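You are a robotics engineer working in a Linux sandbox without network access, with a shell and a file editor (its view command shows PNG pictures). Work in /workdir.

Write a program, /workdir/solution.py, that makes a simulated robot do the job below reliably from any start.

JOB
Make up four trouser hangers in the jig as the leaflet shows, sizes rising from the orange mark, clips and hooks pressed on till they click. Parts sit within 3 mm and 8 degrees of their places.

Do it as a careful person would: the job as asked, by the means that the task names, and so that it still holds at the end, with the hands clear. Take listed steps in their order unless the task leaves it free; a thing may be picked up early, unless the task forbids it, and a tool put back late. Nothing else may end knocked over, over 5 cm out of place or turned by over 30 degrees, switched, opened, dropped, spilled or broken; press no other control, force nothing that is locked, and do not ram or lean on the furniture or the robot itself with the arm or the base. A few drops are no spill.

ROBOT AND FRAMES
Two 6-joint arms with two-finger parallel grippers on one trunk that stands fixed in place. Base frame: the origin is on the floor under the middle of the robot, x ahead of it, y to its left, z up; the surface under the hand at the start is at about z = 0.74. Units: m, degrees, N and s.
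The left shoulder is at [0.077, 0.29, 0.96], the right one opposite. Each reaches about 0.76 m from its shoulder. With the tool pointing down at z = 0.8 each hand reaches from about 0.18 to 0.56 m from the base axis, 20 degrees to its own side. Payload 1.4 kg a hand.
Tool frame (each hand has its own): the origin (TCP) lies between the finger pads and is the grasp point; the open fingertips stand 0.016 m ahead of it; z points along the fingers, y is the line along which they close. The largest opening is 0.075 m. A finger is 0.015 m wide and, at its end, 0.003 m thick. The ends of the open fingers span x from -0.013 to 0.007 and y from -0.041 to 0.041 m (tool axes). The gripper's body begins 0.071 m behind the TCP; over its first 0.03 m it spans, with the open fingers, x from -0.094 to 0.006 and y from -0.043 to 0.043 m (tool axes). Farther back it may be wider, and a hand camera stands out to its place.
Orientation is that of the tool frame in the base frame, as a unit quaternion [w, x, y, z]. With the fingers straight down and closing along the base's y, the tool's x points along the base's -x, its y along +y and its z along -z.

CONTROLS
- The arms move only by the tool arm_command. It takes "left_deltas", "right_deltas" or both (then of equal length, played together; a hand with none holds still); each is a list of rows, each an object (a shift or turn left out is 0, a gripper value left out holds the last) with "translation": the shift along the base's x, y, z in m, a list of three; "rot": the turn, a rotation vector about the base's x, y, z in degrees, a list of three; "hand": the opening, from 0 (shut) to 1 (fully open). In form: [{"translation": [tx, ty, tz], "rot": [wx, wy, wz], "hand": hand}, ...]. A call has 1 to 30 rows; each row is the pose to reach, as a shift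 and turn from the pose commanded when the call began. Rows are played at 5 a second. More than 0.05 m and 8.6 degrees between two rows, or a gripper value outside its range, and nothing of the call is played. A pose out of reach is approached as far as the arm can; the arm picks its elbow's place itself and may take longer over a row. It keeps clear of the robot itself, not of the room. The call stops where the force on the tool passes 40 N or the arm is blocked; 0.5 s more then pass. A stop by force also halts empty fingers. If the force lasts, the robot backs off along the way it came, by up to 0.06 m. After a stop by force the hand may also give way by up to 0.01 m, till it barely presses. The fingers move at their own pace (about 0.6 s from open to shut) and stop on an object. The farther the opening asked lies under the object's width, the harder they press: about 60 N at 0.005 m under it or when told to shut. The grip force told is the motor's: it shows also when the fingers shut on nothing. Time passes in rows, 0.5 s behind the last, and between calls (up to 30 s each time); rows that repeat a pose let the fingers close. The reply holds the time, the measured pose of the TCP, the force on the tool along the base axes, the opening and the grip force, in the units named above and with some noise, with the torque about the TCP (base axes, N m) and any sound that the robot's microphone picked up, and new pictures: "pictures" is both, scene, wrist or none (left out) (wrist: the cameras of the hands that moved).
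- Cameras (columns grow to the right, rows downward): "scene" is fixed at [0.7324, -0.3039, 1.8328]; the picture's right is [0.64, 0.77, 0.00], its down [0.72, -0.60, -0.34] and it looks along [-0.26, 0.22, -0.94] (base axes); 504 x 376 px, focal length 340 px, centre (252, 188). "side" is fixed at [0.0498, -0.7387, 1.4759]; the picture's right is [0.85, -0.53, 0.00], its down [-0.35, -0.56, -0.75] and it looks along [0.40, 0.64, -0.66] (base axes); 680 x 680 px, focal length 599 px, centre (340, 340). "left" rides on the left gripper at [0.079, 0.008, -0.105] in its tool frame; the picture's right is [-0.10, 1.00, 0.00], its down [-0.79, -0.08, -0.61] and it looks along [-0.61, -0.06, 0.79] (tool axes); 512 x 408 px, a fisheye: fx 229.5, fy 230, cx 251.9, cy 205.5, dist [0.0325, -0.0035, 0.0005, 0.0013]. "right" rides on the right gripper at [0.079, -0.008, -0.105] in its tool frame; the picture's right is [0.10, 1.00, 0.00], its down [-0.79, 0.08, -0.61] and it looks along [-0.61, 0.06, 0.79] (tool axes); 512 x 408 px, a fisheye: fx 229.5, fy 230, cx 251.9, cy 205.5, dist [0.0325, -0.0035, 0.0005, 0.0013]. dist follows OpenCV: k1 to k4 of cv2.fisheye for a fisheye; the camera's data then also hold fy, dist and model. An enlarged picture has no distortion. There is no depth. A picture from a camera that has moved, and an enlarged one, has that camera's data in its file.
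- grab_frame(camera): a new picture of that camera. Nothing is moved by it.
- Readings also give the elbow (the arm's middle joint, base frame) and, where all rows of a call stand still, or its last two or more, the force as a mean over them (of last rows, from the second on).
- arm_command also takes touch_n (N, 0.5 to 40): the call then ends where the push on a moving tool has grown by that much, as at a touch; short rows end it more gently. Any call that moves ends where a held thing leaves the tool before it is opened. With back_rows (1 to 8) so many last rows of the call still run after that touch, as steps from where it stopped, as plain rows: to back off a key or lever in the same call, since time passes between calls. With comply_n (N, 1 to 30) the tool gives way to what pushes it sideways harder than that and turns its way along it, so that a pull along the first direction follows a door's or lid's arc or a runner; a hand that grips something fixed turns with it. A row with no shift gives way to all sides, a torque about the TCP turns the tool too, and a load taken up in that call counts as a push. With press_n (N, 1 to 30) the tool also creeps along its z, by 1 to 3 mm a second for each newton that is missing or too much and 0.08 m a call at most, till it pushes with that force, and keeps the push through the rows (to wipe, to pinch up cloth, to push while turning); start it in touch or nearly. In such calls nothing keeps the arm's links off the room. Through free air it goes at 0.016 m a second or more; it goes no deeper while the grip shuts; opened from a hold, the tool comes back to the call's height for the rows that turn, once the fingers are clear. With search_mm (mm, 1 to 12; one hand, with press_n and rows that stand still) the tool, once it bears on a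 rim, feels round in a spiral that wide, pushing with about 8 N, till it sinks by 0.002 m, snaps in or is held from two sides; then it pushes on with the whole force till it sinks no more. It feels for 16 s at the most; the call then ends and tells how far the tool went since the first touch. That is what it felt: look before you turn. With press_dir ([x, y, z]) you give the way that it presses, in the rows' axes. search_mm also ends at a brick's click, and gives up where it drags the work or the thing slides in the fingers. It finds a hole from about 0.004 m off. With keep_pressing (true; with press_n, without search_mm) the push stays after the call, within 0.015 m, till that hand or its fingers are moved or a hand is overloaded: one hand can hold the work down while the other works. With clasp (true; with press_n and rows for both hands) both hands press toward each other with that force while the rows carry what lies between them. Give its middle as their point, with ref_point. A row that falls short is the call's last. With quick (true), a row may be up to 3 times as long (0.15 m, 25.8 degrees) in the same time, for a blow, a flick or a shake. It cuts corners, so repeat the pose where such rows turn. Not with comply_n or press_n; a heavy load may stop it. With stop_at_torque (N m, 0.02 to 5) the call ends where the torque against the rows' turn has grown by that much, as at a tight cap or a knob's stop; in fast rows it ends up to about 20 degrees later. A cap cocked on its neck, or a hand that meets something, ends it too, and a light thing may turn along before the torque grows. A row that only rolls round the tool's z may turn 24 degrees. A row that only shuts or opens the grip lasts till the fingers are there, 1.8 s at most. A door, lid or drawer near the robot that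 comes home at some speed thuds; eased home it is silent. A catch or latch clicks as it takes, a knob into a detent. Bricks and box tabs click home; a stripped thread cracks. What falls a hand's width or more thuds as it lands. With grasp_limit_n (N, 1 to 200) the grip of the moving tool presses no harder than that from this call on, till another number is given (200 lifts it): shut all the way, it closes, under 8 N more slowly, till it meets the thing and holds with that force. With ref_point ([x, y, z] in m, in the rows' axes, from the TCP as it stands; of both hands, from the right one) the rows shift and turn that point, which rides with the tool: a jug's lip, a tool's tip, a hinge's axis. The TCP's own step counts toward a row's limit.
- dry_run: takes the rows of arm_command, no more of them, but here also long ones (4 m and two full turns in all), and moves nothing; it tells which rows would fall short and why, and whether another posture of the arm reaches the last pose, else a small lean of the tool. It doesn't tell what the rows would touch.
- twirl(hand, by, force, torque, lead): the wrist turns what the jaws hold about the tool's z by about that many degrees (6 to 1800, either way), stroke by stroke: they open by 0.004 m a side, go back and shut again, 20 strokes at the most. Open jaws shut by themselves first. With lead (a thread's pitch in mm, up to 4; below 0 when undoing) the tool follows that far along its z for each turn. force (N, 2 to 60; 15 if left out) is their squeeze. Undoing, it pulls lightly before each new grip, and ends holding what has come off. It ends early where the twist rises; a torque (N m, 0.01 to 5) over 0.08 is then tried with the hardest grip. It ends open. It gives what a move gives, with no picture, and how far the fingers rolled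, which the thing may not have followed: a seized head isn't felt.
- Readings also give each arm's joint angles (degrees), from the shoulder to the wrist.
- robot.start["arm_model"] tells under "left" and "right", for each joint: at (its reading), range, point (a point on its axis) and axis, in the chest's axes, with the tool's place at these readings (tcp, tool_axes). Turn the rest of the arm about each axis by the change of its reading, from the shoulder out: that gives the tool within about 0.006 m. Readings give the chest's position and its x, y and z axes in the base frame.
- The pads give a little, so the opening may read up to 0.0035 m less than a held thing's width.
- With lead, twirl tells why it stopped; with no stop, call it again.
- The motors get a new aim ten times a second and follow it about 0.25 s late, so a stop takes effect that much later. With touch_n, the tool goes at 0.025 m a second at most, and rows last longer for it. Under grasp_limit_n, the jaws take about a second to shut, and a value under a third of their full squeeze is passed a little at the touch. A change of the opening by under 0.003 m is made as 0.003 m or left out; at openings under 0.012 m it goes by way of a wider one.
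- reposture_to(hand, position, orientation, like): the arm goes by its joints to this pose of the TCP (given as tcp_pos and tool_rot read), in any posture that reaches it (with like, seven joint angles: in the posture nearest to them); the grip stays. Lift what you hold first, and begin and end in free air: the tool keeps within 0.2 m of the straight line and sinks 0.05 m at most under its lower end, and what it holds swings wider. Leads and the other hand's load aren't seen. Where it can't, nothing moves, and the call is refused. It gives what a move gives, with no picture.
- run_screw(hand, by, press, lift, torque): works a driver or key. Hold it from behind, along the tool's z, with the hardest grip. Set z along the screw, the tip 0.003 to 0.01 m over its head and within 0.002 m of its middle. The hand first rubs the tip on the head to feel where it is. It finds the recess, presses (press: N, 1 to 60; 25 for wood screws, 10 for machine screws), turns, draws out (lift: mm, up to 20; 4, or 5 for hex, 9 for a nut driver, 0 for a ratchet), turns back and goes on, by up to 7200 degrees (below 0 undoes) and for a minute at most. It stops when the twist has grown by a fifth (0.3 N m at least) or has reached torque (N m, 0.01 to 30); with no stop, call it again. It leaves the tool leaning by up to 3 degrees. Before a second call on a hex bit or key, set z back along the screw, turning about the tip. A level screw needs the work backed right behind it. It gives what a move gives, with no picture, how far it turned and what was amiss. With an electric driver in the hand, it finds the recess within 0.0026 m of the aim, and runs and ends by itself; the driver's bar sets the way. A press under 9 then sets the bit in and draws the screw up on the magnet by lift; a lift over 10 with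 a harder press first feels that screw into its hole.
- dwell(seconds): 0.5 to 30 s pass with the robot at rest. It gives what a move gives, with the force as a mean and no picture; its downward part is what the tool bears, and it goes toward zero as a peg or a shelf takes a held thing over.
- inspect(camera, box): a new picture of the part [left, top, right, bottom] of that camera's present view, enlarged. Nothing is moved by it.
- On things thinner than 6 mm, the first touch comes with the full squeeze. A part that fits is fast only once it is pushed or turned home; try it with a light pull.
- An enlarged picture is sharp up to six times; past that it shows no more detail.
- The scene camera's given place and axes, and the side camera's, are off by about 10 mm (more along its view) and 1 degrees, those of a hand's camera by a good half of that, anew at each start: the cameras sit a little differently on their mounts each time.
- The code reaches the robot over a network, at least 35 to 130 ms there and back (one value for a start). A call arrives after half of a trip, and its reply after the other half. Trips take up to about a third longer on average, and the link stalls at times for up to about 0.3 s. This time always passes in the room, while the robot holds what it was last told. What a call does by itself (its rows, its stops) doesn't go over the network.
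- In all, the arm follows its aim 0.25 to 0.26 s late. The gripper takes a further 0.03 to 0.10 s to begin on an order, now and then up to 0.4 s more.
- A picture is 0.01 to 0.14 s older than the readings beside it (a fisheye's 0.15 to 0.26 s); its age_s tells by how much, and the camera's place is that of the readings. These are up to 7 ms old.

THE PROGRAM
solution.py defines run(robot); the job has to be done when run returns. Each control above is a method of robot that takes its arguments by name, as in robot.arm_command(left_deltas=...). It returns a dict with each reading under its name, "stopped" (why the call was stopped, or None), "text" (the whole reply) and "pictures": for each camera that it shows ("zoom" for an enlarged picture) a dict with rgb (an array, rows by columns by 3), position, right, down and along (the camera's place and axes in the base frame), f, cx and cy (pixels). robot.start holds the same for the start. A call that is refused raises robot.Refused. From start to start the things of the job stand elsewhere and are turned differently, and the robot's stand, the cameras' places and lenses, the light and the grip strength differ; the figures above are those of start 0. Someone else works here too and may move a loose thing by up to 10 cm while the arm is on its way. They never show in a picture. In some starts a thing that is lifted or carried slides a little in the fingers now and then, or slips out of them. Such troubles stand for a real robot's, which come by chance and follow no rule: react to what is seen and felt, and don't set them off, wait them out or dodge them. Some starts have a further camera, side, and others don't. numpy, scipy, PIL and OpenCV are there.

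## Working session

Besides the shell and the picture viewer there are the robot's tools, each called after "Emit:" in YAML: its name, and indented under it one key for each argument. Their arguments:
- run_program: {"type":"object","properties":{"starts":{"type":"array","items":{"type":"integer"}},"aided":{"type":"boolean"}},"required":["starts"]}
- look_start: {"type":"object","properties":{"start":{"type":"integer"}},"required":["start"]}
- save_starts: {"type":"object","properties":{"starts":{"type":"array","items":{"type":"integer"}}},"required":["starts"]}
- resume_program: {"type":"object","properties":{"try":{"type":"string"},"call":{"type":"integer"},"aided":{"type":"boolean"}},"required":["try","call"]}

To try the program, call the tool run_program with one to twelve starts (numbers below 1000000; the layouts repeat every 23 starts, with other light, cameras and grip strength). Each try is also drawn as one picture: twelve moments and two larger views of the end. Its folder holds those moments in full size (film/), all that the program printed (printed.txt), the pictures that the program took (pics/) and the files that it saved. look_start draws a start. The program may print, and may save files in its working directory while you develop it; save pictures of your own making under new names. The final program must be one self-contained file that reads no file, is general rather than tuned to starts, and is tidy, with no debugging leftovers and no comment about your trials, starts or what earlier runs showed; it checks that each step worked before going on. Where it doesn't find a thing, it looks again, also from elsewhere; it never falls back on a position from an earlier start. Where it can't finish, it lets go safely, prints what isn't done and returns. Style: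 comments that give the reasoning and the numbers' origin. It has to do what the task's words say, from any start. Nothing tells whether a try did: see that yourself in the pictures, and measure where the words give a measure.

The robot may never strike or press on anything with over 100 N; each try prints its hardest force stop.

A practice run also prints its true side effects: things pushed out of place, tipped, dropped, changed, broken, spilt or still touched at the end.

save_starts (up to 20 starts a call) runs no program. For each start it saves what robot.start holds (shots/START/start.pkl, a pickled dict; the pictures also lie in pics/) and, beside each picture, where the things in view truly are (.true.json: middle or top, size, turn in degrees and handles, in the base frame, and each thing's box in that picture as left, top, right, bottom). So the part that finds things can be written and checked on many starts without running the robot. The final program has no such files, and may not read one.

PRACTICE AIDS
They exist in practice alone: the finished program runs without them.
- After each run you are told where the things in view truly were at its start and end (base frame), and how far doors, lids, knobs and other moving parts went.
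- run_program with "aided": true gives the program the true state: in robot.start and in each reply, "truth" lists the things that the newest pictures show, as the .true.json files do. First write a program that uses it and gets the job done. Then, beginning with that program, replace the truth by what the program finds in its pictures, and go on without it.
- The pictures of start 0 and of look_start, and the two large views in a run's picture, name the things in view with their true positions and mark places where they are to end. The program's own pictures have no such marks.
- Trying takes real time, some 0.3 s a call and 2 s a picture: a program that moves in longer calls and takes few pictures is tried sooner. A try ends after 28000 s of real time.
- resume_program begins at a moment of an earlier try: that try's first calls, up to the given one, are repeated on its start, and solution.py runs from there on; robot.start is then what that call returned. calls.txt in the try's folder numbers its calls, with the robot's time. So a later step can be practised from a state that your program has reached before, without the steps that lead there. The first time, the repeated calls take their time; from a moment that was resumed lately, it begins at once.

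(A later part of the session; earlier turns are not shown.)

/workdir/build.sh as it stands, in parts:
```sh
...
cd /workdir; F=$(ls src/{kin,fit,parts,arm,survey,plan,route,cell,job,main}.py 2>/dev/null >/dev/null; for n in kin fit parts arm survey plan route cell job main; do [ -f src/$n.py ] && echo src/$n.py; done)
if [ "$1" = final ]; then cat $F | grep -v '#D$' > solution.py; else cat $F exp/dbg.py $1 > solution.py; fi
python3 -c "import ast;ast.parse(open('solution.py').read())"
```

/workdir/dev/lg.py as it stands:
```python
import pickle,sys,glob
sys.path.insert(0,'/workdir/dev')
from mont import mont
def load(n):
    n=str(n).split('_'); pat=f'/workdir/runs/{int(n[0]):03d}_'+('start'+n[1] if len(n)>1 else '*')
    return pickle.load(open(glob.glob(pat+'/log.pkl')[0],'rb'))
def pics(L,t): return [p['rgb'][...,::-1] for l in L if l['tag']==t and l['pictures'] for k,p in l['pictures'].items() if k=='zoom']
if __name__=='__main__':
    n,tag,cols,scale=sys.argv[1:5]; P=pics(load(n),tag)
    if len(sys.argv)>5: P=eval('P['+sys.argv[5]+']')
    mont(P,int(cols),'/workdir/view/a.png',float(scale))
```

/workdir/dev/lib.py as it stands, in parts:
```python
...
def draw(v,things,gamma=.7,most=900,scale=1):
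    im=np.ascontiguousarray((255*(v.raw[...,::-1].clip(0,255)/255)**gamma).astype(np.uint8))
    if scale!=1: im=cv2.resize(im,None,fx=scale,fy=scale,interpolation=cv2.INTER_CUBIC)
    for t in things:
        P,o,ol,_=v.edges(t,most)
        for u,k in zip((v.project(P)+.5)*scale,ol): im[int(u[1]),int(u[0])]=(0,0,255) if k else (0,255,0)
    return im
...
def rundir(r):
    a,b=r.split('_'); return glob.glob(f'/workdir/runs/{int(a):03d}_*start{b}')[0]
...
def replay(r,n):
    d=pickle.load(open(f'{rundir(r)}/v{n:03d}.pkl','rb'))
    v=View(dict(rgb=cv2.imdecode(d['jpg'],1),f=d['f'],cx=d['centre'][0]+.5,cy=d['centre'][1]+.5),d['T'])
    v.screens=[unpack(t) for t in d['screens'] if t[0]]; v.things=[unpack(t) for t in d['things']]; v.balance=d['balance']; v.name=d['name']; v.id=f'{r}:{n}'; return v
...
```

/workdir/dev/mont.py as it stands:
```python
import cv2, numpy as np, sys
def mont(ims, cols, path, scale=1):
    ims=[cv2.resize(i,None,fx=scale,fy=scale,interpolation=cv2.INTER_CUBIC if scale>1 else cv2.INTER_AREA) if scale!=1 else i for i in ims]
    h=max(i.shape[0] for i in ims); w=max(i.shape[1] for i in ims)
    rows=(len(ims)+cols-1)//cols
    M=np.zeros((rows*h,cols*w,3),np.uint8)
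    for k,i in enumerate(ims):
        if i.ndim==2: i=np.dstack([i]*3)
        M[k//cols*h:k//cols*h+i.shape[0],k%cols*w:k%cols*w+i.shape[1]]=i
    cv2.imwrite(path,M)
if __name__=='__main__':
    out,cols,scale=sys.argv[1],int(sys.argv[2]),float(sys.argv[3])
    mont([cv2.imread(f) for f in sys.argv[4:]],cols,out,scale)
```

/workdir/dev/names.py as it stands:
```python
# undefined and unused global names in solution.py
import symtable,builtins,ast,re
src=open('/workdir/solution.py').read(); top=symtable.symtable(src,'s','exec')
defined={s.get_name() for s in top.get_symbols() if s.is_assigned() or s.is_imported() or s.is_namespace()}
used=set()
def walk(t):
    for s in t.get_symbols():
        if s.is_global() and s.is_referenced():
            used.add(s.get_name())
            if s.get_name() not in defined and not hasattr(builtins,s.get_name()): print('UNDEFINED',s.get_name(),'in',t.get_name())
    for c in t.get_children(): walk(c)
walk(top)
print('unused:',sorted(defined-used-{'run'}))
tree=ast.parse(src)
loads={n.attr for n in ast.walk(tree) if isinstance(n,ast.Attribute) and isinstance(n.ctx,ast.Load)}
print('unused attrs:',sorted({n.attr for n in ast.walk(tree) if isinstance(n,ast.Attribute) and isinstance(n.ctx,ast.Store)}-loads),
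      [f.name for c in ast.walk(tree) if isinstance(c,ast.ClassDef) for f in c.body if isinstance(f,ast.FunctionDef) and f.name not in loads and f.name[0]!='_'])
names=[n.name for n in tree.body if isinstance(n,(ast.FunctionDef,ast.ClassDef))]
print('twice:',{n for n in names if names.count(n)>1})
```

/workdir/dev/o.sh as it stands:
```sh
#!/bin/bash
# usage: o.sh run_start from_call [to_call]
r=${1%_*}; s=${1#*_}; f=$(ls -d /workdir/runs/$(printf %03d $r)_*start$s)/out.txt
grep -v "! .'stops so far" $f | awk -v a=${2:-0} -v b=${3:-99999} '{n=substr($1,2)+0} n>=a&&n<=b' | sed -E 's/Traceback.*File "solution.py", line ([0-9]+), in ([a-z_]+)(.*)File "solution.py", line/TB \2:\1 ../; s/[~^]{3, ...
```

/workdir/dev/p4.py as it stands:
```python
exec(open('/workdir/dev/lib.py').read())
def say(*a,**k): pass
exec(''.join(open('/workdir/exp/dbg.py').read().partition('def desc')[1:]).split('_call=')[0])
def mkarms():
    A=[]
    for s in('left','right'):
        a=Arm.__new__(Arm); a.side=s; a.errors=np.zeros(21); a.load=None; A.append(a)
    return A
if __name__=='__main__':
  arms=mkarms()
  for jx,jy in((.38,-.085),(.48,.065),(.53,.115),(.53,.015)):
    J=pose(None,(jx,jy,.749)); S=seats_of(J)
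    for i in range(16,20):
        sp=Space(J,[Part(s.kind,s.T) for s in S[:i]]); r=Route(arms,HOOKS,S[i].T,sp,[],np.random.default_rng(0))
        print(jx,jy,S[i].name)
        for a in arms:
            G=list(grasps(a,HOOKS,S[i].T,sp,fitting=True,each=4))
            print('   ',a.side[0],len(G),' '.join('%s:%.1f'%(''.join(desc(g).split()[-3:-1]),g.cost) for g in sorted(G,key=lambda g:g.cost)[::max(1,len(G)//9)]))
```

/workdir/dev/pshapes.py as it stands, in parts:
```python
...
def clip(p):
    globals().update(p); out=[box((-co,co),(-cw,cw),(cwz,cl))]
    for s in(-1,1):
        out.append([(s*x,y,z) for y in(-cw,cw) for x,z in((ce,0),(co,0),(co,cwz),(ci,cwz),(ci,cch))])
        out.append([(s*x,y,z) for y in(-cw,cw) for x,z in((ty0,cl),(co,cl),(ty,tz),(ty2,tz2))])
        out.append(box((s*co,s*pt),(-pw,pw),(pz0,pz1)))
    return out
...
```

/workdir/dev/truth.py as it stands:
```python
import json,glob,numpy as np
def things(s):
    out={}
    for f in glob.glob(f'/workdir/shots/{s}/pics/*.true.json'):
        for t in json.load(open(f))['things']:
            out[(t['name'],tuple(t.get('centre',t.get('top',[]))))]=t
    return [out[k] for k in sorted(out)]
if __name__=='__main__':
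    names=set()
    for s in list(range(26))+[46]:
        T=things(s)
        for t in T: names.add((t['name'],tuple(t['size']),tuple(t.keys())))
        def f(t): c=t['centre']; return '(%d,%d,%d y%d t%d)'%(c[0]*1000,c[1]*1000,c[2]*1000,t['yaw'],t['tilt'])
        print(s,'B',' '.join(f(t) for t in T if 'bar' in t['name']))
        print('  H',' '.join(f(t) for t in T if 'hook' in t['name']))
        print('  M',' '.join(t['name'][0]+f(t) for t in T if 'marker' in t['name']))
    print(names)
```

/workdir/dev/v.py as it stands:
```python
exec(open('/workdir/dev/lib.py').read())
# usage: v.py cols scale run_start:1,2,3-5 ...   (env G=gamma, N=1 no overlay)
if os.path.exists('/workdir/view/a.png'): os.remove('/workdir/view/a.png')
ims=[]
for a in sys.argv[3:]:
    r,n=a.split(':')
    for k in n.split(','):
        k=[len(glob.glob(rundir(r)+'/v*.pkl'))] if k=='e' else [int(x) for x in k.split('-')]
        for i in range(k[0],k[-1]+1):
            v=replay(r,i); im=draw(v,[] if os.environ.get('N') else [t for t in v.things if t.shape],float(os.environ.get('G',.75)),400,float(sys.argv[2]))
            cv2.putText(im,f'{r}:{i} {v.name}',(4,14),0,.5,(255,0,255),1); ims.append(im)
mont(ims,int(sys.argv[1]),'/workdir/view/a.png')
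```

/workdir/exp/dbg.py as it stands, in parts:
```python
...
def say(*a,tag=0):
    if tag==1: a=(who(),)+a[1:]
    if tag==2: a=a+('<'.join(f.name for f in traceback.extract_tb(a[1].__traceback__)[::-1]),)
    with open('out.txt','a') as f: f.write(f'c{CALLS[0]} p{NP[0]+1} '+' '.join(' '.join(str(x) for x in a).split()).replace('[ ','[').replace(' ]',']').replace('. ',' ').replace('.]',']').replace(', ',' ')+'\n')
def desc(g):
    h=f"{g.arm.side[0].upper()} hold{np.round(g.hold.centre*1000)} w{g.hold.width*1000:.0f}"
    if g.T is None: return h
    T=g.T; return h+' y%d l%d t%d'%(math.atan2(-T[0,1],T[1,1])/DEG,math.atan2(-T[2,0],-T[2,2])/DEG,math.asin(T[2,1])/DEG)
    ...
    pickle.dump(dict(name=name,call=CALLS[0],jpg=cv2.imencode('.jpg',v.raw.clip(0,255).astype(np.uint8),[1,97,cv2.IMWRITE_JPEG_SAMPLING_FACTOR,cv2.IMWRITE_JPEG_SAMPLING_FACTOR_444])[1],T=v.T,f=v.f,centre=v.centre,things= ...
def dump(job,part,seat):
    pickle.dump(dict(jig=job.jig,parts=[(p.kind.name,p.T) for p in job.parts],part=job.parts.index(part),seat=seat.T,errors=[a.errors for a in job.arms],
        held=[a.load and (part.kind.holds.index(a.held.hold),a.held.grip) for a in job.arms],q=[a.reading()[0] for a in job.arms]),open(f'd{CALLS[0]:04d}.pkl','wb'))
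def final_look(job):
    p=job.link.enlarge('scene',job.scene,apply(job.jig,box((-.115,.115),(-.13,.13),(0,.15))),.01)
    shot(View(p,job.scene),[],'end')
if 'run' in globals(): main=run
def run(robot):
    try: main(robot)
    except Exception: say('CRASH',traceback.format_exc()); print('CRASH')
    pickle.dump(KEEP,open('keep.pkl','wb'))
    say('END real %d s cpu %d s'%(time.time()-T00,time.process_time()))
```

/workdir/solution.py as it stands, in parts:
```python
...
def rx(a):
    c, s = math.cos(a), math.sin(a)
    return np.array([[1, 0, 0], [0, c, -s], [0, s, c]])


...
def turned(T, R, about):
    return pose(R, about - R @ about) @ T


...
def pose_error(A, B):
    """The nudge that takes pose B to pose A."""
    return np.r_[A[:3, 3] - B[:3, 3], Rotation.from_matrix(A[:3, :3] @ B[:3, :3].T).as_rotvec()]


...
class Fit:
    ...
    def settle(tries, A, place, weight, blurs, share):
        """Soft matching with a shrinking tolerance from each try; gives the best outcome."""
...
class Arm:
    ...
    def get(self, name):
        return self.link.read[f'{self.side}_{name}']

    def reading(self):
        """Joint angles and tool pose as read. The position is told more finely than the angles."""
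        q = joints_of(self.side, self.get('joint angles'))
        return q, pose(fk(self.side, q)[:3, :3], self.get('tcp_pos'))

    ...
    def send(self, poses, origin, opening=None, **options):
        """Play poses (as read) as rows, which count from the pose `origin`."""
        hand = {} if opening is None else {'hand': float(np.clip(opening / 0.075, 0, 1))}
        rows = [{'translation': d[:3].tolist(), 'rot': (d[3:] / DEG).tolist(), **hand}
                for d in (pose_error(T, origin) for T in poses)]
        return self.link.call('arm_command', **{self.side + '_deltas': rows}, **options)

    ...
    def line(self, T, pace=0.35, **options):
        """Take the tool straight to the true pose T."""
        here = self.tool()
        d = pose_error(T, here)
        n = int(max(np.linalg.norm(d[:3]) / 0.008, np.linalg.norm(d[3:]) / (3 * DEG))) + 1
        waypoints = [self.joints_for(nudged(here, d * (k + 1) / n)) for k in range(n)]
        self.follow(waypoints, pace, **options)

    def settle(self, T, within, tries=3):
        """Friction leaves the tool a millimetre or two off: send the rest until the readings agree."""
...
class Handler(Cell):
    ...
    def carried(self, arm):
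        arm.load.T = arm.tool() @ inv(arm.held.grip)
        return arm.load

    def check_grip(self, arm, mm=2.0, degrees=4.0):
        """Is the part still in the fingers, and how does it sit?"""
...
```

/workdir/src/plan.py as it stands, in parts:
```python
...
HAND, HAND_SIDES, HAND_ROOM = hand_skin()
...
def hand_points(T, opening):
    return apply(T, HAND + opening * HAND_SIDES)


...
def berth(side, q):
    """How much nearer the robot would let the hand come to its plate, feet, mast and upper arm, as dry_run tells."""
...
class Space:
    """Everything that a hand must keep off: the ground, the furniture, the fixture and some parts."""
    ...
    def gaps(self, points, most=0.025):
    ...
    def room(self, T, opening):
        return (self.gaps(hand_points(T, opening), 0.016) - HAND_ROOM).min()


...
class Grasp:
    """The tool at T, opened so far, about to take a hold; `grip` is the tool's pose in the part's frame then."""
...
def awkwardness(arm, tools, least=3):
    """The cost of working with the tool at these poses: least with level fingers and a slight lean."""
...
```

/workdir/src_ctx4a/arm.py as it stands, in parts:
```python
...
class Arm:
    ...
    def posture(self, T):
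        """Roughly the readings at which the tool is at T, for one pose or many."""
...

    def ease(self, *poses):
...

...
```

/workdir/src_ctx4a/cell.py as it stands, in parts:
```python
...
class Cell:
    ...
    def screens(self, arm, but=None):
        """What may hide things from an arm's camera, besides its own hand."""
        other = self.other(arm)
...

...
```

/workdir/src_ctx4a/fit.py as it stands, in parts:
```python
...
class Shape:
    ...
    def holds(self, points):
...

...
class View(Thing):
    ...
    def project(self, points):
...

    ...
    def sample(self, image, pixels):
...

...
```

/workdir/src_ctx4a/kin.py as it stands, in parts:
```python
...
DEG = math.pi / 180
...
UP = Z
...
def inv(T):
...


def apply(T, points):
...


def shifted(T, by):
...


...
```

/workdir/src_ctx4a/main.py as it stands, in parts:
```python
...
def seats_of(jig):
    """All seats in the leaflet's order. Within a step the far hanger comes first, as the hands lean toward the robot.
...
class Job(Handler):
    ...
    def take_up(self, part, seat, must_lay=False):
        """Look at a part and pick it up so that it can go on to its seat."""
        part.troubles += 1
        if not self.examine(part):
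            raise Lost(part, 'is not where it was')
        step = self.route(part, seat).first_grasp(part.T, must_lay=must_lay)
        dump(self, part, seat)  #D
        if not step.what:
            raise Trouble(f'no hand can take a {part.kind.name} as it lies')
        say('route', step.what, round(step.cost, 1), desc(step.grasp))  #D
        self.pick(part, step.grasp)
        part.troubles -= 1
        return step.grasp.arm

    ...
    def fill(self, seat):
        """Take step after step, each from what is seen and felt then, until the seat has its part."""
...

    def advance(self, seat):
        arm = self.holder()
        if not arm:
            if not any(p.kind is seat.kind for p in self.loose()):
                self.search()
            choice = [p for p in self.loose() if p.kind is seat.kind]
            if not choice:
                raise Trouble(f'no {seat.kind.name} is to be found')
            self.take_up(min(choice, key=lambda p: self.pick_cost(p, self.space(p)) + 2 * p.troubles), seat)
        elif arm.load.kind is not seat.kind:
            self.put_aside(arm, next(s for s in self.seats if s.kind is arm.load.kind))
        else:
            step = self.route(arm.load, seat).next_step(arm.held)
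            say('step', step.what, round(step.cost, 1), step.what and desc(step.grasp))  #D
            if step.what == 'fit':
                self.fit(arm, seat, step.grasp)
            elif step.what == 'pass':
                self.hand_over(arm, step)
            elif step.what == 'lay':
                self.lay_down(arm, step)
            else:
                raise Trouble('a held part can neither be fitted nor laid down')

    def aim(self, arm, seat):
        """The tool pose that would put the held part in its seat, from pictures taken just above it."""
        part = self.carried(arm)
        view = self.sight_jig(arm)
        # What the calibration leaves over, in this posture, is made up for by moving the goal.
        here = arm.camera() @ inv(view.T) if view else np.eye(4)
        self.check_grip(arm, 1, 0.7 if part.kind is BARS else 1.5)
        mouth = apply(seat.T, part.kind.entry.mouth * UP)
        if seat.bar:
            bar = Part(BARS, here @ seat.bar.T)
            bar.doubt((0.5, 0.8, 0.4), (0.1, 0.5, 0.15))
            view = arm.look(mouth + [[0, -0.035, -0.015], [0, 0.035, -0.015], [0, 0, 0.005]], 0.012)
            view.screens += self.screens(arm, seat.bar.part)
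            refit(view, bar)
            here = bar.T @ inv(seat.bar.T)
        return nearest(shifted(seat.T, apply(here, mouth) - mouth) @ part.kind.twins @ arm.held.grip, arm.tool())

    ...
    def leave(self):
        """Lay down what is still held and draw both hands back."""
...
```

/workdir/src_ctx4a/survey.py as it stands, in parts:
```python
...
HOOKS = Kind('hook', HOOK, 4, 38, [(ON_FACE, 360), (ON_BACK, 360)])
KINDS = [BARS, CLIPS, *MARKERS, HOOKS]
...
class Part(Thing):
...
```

```bash
cd /workdir && cat > dev/p5.py <<'E'
__name__='x'; exec(open('/workdir/dev/p4.py').read())
d=pickle.load(open(rundir('21_8')+'/d0740.pkl','rb')); arms=mkarms(); K={k.name:k for k in KINDS}
for a,e in zip(arms,d['errors']): a.errors=e; print(e[6:12]/DEG,e[16:19]*1000,e[19:]/DEG)
P=[Part(K[n],T) for n,T in d['parts']]; sp=Space(d['jig'],P,P[d['part']])
v=replay('21_8',147); grip=inv(v.things[0].T)@v.screens[2].T
T=shifted(d['seat'],.0015*UP)@grip; g=Grasp(arms[1],HOOKS.holds[0],T,grip,0,0); print(desc(g),arms[1].posture(T)/DEG,arms[1].ease(T),awkwardness(arms[1],T,0),sp.room(T,.024),berth('right',arms[1].posture(T)))
gp=sp.gaps(hand_points(T,.024),.016)-HAND_ROOM; k=np.argmin(gp); print(HAND[k]*1000,apply(inv(d['jig']),hand_points(T,.024)[k])*1000,HAND_ROOM[k])
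E
python3 dev/p5.py; python3 dev/v.py 3 0.7 21_8:145-147
```

```text
[ 1.38 -0.3   0.11  0.47  2.5   1.23] [ 0.11 -0.93 -1.93] [ 0.26 -0.46]
[ 0.13  0.59  0.44 -1.16 -1.72 -0.78] [ 2.29 -3.86  1.13] [-0.45 -1.13]
R hold[ 0.  0. 26.] w15 y-16 l64 t0 [47.43 65.64 51.44 20.28 55.97 42.98] 8.610015804808082 1.2907208094606633 -0.003927953212961925 0.2164124028815781
[  88.   19. -109.] [-40.71  61.61  58.14] 0.007481028266182314
```

View /workdir/view/a.png

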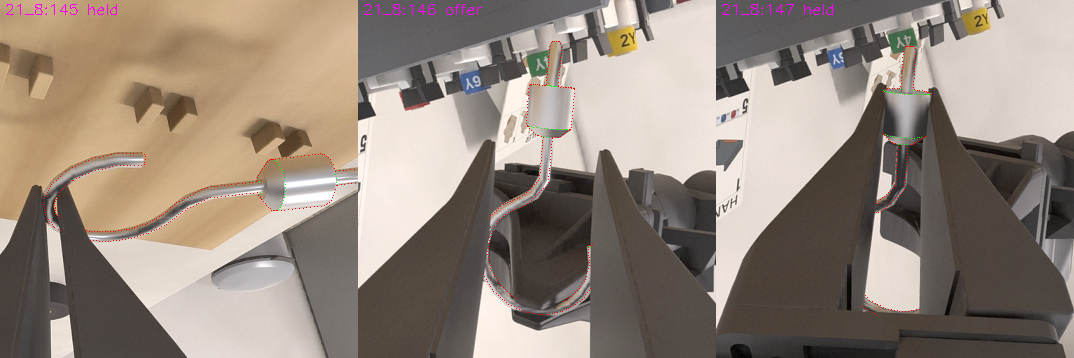

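```bash
cd /workdir && grep -E "marker|route|step" runs/021_start8/out.txt | awk '{n=substr($1,2)+0} n>470 && n<740' | grep -E "examine|after|route|step" | cut -c1-130; python3 dev/v.py 5 0.55 21_8:$(grep -E "(examine|after) [a-z]+ marker" runs/021_start8/out.txt | awk '{printf "%s,", substr($2,2)}')146
```

```text
c487 p111 examine red marker [63 62] [1.8 -2.8 2.7] at [130.5 -382.8 11] [0 -0 1]
c487 p112 route fit 1.3 R hold[0 0 9] w22 y44 l45 t-1
c493 p114 step fit 0.5 R hold[0 0 9] w22 y35 l46 t0
c519 p117 after red marker [86 86] [0.6 -2.2 1] [0.2 -0.4 0.9]
c521 p118 examine blue marker [56 74] [1.4 -3.8 0.5] at [23.2 -222 8.8] [0 0 1]
c521 p119 route fit 0.7 R hold[0 0 9] w22 y104 l35 t-1
c529 p121 step fit 0.3 R hold[0 0 9] w22 y35 l34 t0
c554 p124 after blue marker [59 59] [-1.1 0.7 0.8] [0.2 -0.3 0.4]
c556 p125 examine green marker [55 53] [0.3 -4.3 2.5] at [58.8 -444.3 6.3] [-0.6 0.1 0.8]
c556 p126 route fit 0.5 R hold[0 0 9] w22 y-87 l-5 t8
c563 p128 step fit 0.2 R hold[0 0 9] w22 y16 l35 t0
c653 p132 step fit 0.2 R hold[0 0 9] w22 y16 l35 t0
c665 p135 after green marker [76 76] [-0.8 -0.1 0.2] [0 -0.3 -0.6]
c667 p136 examine yellow marker [76 78] [0.5 -1.2 0.5] at [-212.9 -402.9 3.9] [-1 -0 -0]
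c667 p137 route fit 2.7 R hold[0 0 9] w22 y12 l-25 t0
c675 p139 step fit 1.0 R hold[0 0 9] w22 y1 l64 t0
c738 p142 after yellow marker [52 55] [-0.4 0.1 -1] [-0.1 3.2 0.6]
```

View /workdir/view/a.png

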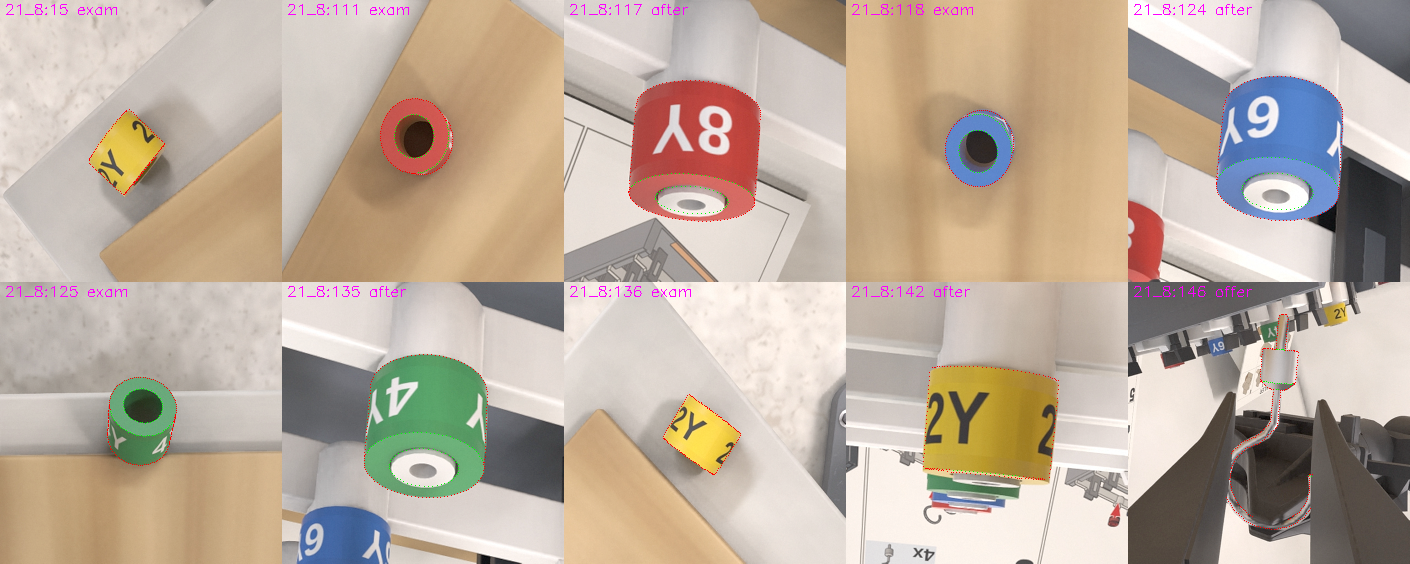

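```bash
cd /workdir && cat dev/ed.py && python3 - <<'E'
s=open('exp/dbg.py').read()
a=s.index('def dump(job'); b=s.index('def final_look')
s=s[:a]+'''def dump(job,seat):
    ix=lambda p:job.parts.index(p) if p in job.parts else None
    pickle.dump(dict(jig=job.jig,scene=job.scene,floor=job.floor,parts=[(p.kind.name,{k:v for k,v in vars(p).items() if k not in('kind','shape','prior')}) for p in job.parts],
        seat=job.seats.index(seat),seats=[ix(s.part) for s in job.seats],q=[a.reading()[0] for a in job.arms],gaps=[a.get('finger_gap') for a in job.arms],
        lenses={c:{**{k:v for k,v in p.items() if k!='rgb'},'shape':p['rgb'].shape} for c,p in job.link.lenses.items()},
        arms=[({k:v for k,v in vars(a).items() if k not in('link','load','held')},a.load and (ix(a.load),a.load.kind.holds.index(a.held.hold),a.held.T,a.held.grip,a.held.opening)) for a in job.arms]),open(f'd{CALLS[0]:04d}.pkl','wb'))
def restore(robot,d):
    robot.start['pictures']={c:{**p,'rgb':np.zeros(p['shape'],np.uint8)} for c,p in d['lenses'].items()}
    job=Job(robot); K={k.name:k for k in KINDS}; job.jig,job.scene,job.floor=d['jig'],d['scene'],d['floor']
    for n,v in d['parts']: p=Part(K[n],v['T']); vars(p).update(v); job.parts.append(p)
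    job.seats=seats_of(job.jig)
    for s,i in zip(job.seats,d['seats']): s.part=None if i is None else job.parts[i]
    for a,(v,h) in zip(job.arms,d['arms']):
        vars(a).update(v)
        if h: a.load=job.parts[h[0]]; a.held=Grasp(a,a.load.kind.holds[h[1]],*h[2:],0)
    return job
'''+s[b:]
s=s.replace("if 'run' in globals(): main=run\n","""if 'run' in globals(): main=run
def resumed(robot,upto=20):
    job=restore(robot,STATE)
    for seat in job.seats[:upto]:
        if not seat.part: job.fill(seat)
    job.leave(); final_look(job)
""")
open('exp/dbg.py','w').write(s)
s=open('src/main.py').read()
s=s.replace("        dump(self, part, seat)  #D\n","").replace("    def advance(self, seat):\n","    def advance(self, seat):\n        dump(self, seat)  #D\n")
open('src/main.py','w').write(s)
E
cat > dev/res.sh <<'E'
#!/bin/bash
# usage: res.sh dumpfile [exp/x.py | upto]  -> solution.py that goes on from that state
cd /workdir; if [[ "$2" == *.py ]]; then ./build.sh $2; else ./build.sh; echo "main=lambda r:resumed(r,${2:-20})" >> solution.py; fi
echo "import base64; STATE=pickle.loads(base64.b64decode('$(base64 -w0 $1)'))" >> solution.py
E
chmod +x dev/res.sh
cat > /tmp/mk.py <<'E'
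exec(open('/workdir/dev/lib.py').read())
o=pickle.load(open(rundir('21_11')+'/d0551.pkl','rb')); st=pickle.load(open('/workdir/shots/11/start.pkl','rb'))
class R: start=st
job=Job(R); v=replay('21_11',129); S=seats_of(o['jig'])
d=dict(jig=o['jig'],scene=np.eye(4),floor=None,parts=[(n,dict(T=T)) for n,T in o['parts']],seat=13,
  seats=[next((i for i,(n,T) in enumerate(o['parts']) if np.allclose(T,s.T)),None) for s in S],
  lenses={c:{**{k:v for k,v in p.items() if k!='rgb'},'shape':p['rgb'].shape} for c,p in st['pictures'].items()},
  arms=[(dict(errors=e,errors_cov=a.errors_cov*.003,nominal_mount=a.nominal_mount,balance=v.balance),h) for a,e,h in zip(job.arms,o['errors'],(None,(o['part'],0,None,inv(v.things[0].T)@v.screens[2].T,.04)))])
pickle.dump(d,open('/tmp/d562.pkl','wb')); print(d['seats'])
E
python3 /tmp/mk.py; cat > exp/wig.py <<'E'
def main(robot):
    job=restore(robot,STATE); arm=job.arms[1]; seat=job.seats[13]; e=seat.kind.entry
    T=job.aim(arm,seat); goal=T@inv(arm.held.grip)
    off=lambda:pose_error(job.carried(arm).T,goal)[:3]*1000-[0,0,e.mouth*1000]
    def go(x,y,z,R=np.eye(3)): return turned(shifted(T,np.array([x,y,z])/1000+e.mouth*UP),R,goal[:3,3]+e.mouth*UP)
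    def spiral(x,y,depth,R=np.eye(3)):
        arm.line(go(x,y,5,R)); arm.settle(go(x,y,5,R),.0006); arm.line(go(x,y,-depth,R)); log=[off()]; f=[arm.get('wrist_force')[2]]
        for r in np.arange(1.5,7,.7):
            o=arm.reading()[1]
            arm.send([shifted(o,r/1000*np.array([math.cos(a),math.sin(a),0])) for a in np.arange(10)*45*DEG]+[o],o)
            log.append(off()); f.append(arm.get('wrist_force')[2])
            if off()[2]<-depth+.7 and off()[2]<log[0][2]-1.2: break
        arm.line(go(*off()[:2],-9)); say('spiral',x,y,depth,log[0],np.array(log)[1:,2],np.array(f).round(),'IN' if off()[2]<-6 else 'no',off())
        arm.line(go(*off()[:2],5))
    def builtin(x,y):
        arm.line(go(x,y,5)); arm.settle(go(x,y,5),.0006); arm.line(go(x,y,-1)); o=arm.reading()[1]; t=job.link.read['time_s']
        arm.send([o]*3,o,press_n=3,search_mm=5,press_dir=[0,0,-1]); a=off(); t=job.link.read['time_s']-t
        arm.line(go(*off()[:2],-9)); say('builtin',x,y,a,round(t),'IN' if off()[2]<-6 else 'no',off()); arm.line(go(*off()[:2],5))
    for depth in (3.5,5.5):
        for x,y in ((1.5,0),(0,1.5),(-1.8,0),(0,-1.8),(1.5,1.5)): spiral(x,y,depth)
    say('tilt')
    for x,y in ((1.5,0),(0,1.5),(-1.8,0),(0,-1.8),(1.5,1.5)): spiral(x,y,4,rx(7*DEG))
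    job.check_grip(arm)
    for x,y in ((1.5,0),(0,1.5),(-1.8,0),(0,-1.8)): builtin(x,y)
    job.check_grip(arm)
E
dev/res.sh /tmp/d562.pkl exp/wig.py; python3 dev/names.py
```

```text
def sub(f,*prs):
    f='/workdir/'+f; s=open(f).read()
    for a,b in zip(prs[::2],prs[1::2]):
        assert a in s,(f,a); s=s.replace(a,b)
    open(f,'w').write(s)
def between(f,a,b,new):
    f='/workdir/'+f; s=open(f).read(); i=s.index(a); j=s.index(b,i+1) if b else len(s); open(f,'w').write(s[:i]+new+s[j:])
[0, 1, 3, 2, 7, 17, 18, 8, 6, 5, 4, 9, 12, None, None, None, None, None, None, None]
unused: ['LOOP_R', 'LOOP_Z', 'resumed']
unused attrs: ['owner', 'prior'] ['ray']
twice: {'run'}
```

Emit:
resume_program:
  try: "021_start11"
  call: 562

```text
start 11: the program ran to its end; ended at 1322 s after 238 calls; force stops 0; side effects: th blue is still touched; picture: runs/024_start11/film.png
truly, at the start (base frame, m): hanger bar middle [0.285, 0.305, 0.768], turned -90.0 degrees; yellow size marker middle [0.437, -0.391, 0.757], turned 5.0 degrees; hanger bar middle [0.337, 0.305, 0.768], turned -90.0 degrees; green size marker middle [0.576, -0.042, 0.757], turned -105.0 degrees; hanger bar middle [0.389, 0.305, 0.768], turned -90.0 degrees; blue size marker middle [0.341, -0.282, 0.757], turned 177.0 degrees; hanger bar middle [0.441, 0.305, 0.768], turned -90.0 degrees; red size marker middle [0.529, -0.217, 0.757], turned -122.0 degrees; trouser clip middle [0.28, -0.045, 0.758], turned -144.0 degrees; trouser clip middle [0.272, -0.149, 0.758], turned 88.0 degrees; swivel hook middle [0.575, 0.269, 0.751], turned -148.0 degrees; trouser clip middle [0.262, -0.289, 0.758], turned -179.0 degrees; trouser clip middle [0.415, -0.161, 0.758], turned -165.0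 degrees; swivel hook middle [0.229, 0.288, 0.749], turned 133.0 degrees; trouser clip middle [0.404, -0.273, 0.758], turned 121.0 degrees; trouser clip middle [0.527, -0.382, 0.758], turned 106.0 degrees
truly, at the end (base frame, m): hanger bar middle [0.34, 0.016, 0.808], turned -90.0 degrees; yellow size marker middle [0.438, -0.39, 0.757], turned 5.0 degrees; hanger bar middle [0.4, 0.017, 0.808], turned -90.0 degrees; green size marker middle [0.576, -0.041, 0.757], turned -105.0 degrees; hanger bar middle [0.461, 0.016, 0.808], turned -90.0 degrees; blue size marker middle [0.459, 0.017, 0.838], turned -97.0 degrees; hanger bar middle [0.521, 0.016, 0.808], turned -90.0 degrees; red size marker middle [0.52, 0.017, 0.818], turned -76.0 degrees; trouser clip middle [0.521, -0.059, 0.795], turned -90.0 degrees; trouser clip middle [0.34, -0.059, 0.795], turned -90.0 degrees; swivel hook middle [0.576, 0.269, 0.751], turned -148.0 degrees; trouser clip middle [0.34, 0.091, 0.795], turned -90.0 degrees; trouser clip middle [0.461, -0.059, 0.795], turned -90.0 degrees; swivel hook middle [0.229, 0.289, 0.749], turned 133.0 degrees; trouser clip middle [0.52, 0.091, 0.795], turned 90.0 degrees; trouser clip middle [0.461, 0.091, 0.795], turned 90.0 degrees
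```

```bash
cd /workdir; cat runs/024*/out.txt | cut -c1-300
```

```text
c1 p1 jig right 0.38 [0.5 -1 0 -0.1 -0.1 -0.1] 1
c2 p2 held blue marker [28 27] [0 0 0] [-0 -0 0]
c3 p3 target bar [91 91] [-0.5 1.5 0.1] [-0 -0.1 0.1]
c17 p4 spiral 1.5 0 3.5 [1.6 0.4 -0.8] [-0.8 -0.9 -0.4 -1 -0.6 -0.7 -0.5 -0.4] [6 6 6 8 7 7 7 7 7] no [5 2.7 -2.7]
c32 p4 spiral 0 1.5 3.5 [-0.1 2.4 -0.7] [-0.7 -1 -0.4 -0.4 -0.3 -0.6 -0.1 -0.3] [6 6 6 5 6 5 7 6 5] no [2.5 4.5 -2.9]
c47 p4 spiral -1.8 0 3.5 [-1.8 -0.2 -1] [-0.5 -0.7 -1 -0.7 -0.4 -0.4 -0.4 -0.5] [5 6 6 6 7 7 7 5 6] no [2.3 1.4 -2.6]
c62 p4 spiral 0 -1.8 3.5 [0.3 -2 -0.9] [-0.4 -0.6 -0.8 -0.9 -0.3 -0.6 -0.4 -0.1] [8 5 6 7 6 5 6 5 4] no [3.4 0.7 -2.8]
c77 p4 spiral 1.5 1.5 3.5 [1.5 1.9 -0.7] [-0.4 -0.7 -0.9 -0.9 -0.5 -0.6 -0.8 -0.3] [6 6 7 7 6 6 7 7 5] no [3.9 4.7 -2.8]
c92 p4 spiral 1.5 0 5.5 [1.1 0.3 -1.2] [-1 -1.2 -1.1 -1 -1.2 -1.2 -1.2 -0.9] [9 8 7 9 9 8 9 9 7] no [4.2 3.8 -3]
c107 p4 spiral 0 1.5 5.5 [0.6 1.1 -0.8] [-0.9 -0.6 -0.7 -0.5 -0.8 -0.2 -0.6 -0.4] [6 6 6 7 6 6 5 6 5] no [4.4 5.2 -2.8]
c122 p4 spiral -1.8 0 5.5 [-1.1 0.3 -1.4] [-1.4 -1.4 -1 -1.1 -0.8 -0.8 -0.8 -1] [9 8 8 8 7 8 7 8 9] no [1.7 3 -3.3]
c131 p4 spiral 0 -1.8 5.5 [3.2 -1.1 -1.4] [-2.9 -5.7] [3 -0 1] IN [0.5 -2.9 -7.5]
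c146 p4 spiral 1.5 1.5 5.5 [1.2 1.9 -1.8] [-1.5 -1.3 -1.3 -1.1 -1.4 -1 -1 -1.3] [10 9 8 7 7 9 9 7 7] no [3.3 4.4 -3]
c147 p4 tilt
c161 p4 spiral 1.5 0 4 [2.2 0.1 -0.1] [-0.2 -0.1 0.2 0.2 0.3 -0.1 -0 -0.1] [6 4 5 6 4 3 5 6 4] no [2.9 0.7 -2.9]
c176 p4 spiral 0 1.5 4 [1.4 1.7 -0] [-0.1 0.1 0 0.4 0.3 0.6 0.1 0.2] [2 5 5 7 4 4 4 5 6] no [3 3.3 -2.6]
c186 p4 spiral -1.8 0 4 [0.9 1.3 -0.4] [-0.5 -1.6 -4] [3 4 0 0] IN [-0.6 1.7 -7.7]
c194 p4 spiral 0 -1.8 4 [1 -0.7 -3.2] [-5.4] [0 -1] IN [1.2 0.3 -7.3]
c206 p4 spiral 1.5 1.5 4 [3.5 3 0] [-0.2 0 0.2 0.5 0.5 0.6 0.4 -0.1] [6 6 6 6 5 5 4 5 6] no [2 2.9 -3]
c208 p4 held blue marker [25 25] [0 0 0] [0 -0 0]
c214 p5 ! ['the right tool went since the first touch: [-0.0032 -0.0033 0.0]']
c215 p5 builtin 1.5 0 [-1.1 -3.6 -17.6] 19 IN [-3.4 -4.6 -11.5]
c222 p5 ! ['the right tool went since the first touch: [-0.0003 -0.0035 -0.0068]' 'stopped in row 3 (right hand): it sank and bears again or is held from two sides; the commanded pose is now the measured on
c223 p5 builtin 0 1.5 [1 -2.3 -17.3] 13 IN [0.4 -1.6 -9.5]
c229 p5 ! ['the right tool went since the first touch: [0.0008 -0.0015 -0.0169]' 'stopped in row 3 (right hand): it sank and bears again or is held from two sides; the commanded pose is now the measured one
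c230 p5 builtin -1.8 0 [1.6 -2.3 -16.7] 8 IN [1.2 -2.2 -9.5]
c235 p5 ! ['the right tool went since the first touch: [-0.0006 0.0015 -0.0163]' 'stopped in row 3 (right hand): it sank and bears again or is held from two sides; the commanded pose is now the measured one
c236 p5 builtin 0 -1.8 [-0.4 -0.3 -16.4] 4 IN [-0.3 0.2 -10.1]
c238 p5 held blue marker [28 31] [0 0 0] [-0 -0 0]
c238 p6 END real 1783 s cpu 4 s
```

```bash
cd /workdir; W=150 dev/o.sh 21_11 134 156; cat > dev/m2.py <<'E'
exec(open('/workdir/dev/lib.py').read())
ims=[]
for r,n in(('21_8',117),('21_8',124),('21_8',135),('21_8',142),('21_8',136),('21_11',140)):
    v=replay(r,n); t=v.things[0]; eye=apply(inv(t.T),v.T[:3,3]); a0=math.atan2(eye[1],eye[0])
    a,z=np.meshgrid(a0+np.arange(-15,15,.1)/11,np.arange(16,0,-.1)/1000)
    im=v.sample(v.raw,v.project(apply(t.T,np.dstack([.011*np.cos(a),.011*np.sin(a),z]))))[...,::-1].clip(0,255).astype(np.uint8).copy()
    im[::20,::20]=0; ims.append(im)
top=np.vstack([np.hstack(ims[:3]),np.hstack(ims[3:])])
low=np.hstack([cv2.resize(draw(v,v.things,.75,400),(300,300)) for v in(replay('21_11',k) for k in(39,41,42))])
cv2.imwrite('/workdir/view/a.png',cv2.resize(np.vstack([top,low]),None,fx=1.5,fy=1.5))
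E
python3 dev/m2.py
```

```text
c134 p38 after bar [84 84] [1.3 0.4 -0.9] [0.2 0.3 0.1]
c134 p39 seated True 1.6 0.4 0
c134 p39 === left clip 4
c136 p39 examine clip [2 1] [0 0 0] at [97.8 -397 9.1] [-1 -0 0]
c136 p40 TROUBLE a clip is not where it was take_up<advance<fill
c140 p40 candidate clip 0.57
c142 p40 examine clip [61 61 37 37] [-0.9 -3 -0.1] at [100.3 -399.7 9.9] [-1 -0 0]
c144 p41 examine clip [0 0] [0 0 0] at [76.1 -297 9.1] [-1 -0 0]
c144 p42 TROUBLE a clip is not where it was take_up<advance<fill
c148 p42 candidate clip 0.62
c150 p42 examine clip [68 69 43 44] [-2.7 1.9 -0.4] at [23.7 -237.4 9.3] [-1 -0 0]
c152 p43 examine clip [55 55 27 32] [-0.8 -1.7 -0] at [-26.1 -289.3 9.1] [-1 -0 0]
c152 p44 route pass 2.7 R hold[0 0 10] w22 y30 l14 t0
c154 p44 pre clip [88 90] [1.2 1.6 -0.8] [1 -0.7 0.2]
```

View /workdir/view/a.png

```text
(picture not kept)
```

```bash
cd /workdir && cat > /tmp/a.py <<'E'
exec(open('/workdir/dev/lib.py').read())
ims=[]
for k in (39,40):
    v=replay('21_11',k); S=[s for s in v.screens]; v.screens=[]; ims.append(draw(v,v.things+S,.75,400)); print(v.T[:3,3],v.T[:3,2],v.f,v.centre,v.size)
mont(ims,2,'/workdir/view/a.png')
E
python3 /tmp/a.py; grep -E "^(13[3-9]|14[0-3]) " runs/021_start11/calls.txt; ls runs/021_start11/pics | wc -l
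```

```text
[ 0.49 -0.38  0.95] [ 0.31 -0.38 -0.87] 665.1 [277.9 594.3] [512 512]
[ 0.53 -0.41  0.96] [-0.31 -0.23 -0.92] 643.2 [279.4 585.9] [512 512]
133 217.6 s arm_command
134 217.7 s inspect
135 222.0 s arm_command
136 222.0 s inspect
137 223.1 s arm_command
138 223.9 s arm_command
139 227.2 s arm_command
140 227.2 s inspect
141 229.4 s arm_command
142 229.4 s inspect
143 234.2 s arm_command
442
```

View /workdir/view/a.png

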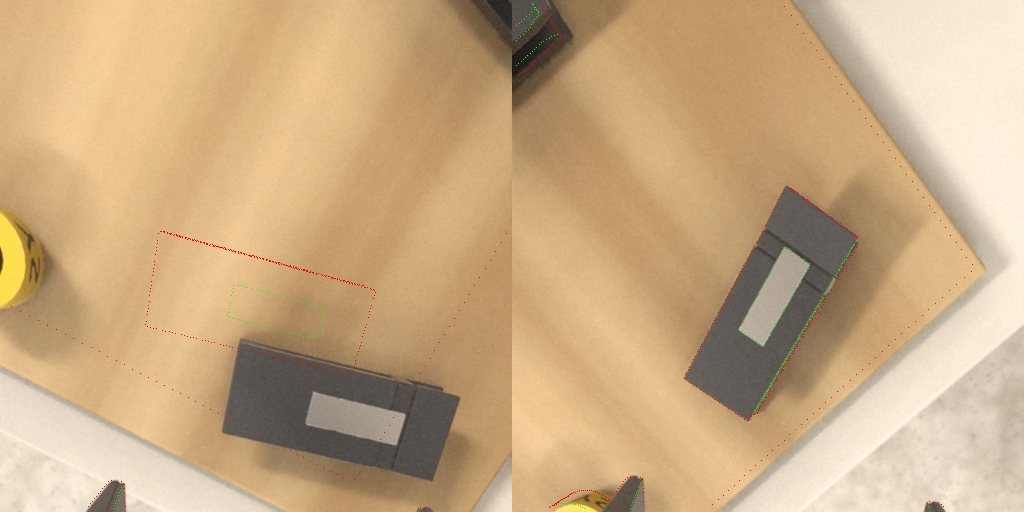

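```bash
cd /workdir && ls runs/021_start11/pics | sed -n '1,6p;108,118p' | tr '\n' ' '; python3 - <<'E'
import json,glob,numpy as np
A=[]
for f in sorted(glob.glob('runs/021_start11/pics/*.json')):
    d=json.load(open(f)); A.append(d.get('age_s'))
    if abs(d.get('f',0)-665.1)<.2 or abs(d.get('f',0)-643.2)<.2: print(f,d)
A=np.array([a for a in A if a is not None]); print(len(A),np.percentile(A,[0,10,50,90,99,100]) if len(A) else '')
E
```

```text
000_left.json 000_left.png 000_right.json 000_right.png 000_scene.json 000_scene.png 105_zoom.png 1061_zoom.json 1061_zoom.png 1066_zoom.json 1066_zoom.png 1067_zoom.json 1067_zoom.png 1068_zoom.json 1068_zoom.png 106_zoom.json 106_zoom.png runs/021_start11/pics/162_zoom.json {'position': [0.4865, -0.3696, 0.9429], 'right': [0.8567, 0.4911, 0.1575], 'down': [0.3299, -0.7567, 0.5643], 'along': [0.3962, -0.4315, -0.8104], 'f': 665.1, 'cx': 278.4, 'cy': 594.8, 'age_s': 0.245}
runs/021_start11/pics/169_zoom.json {'position': [0.5306, -0.3991, 0.9643], 'right': [0.7462, -0.6651, 0.0284], 'down': [-0.6266, -0.6872, 0.3676], 'along': [-0.225, -0.2921, -0.9296], 'f': 643.2, 'cx': 279.9, 'cy': 586.4, 'age_s': 0.217}
221 [0.097 0.208 0.224 0.241 0.246 0.247]
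```

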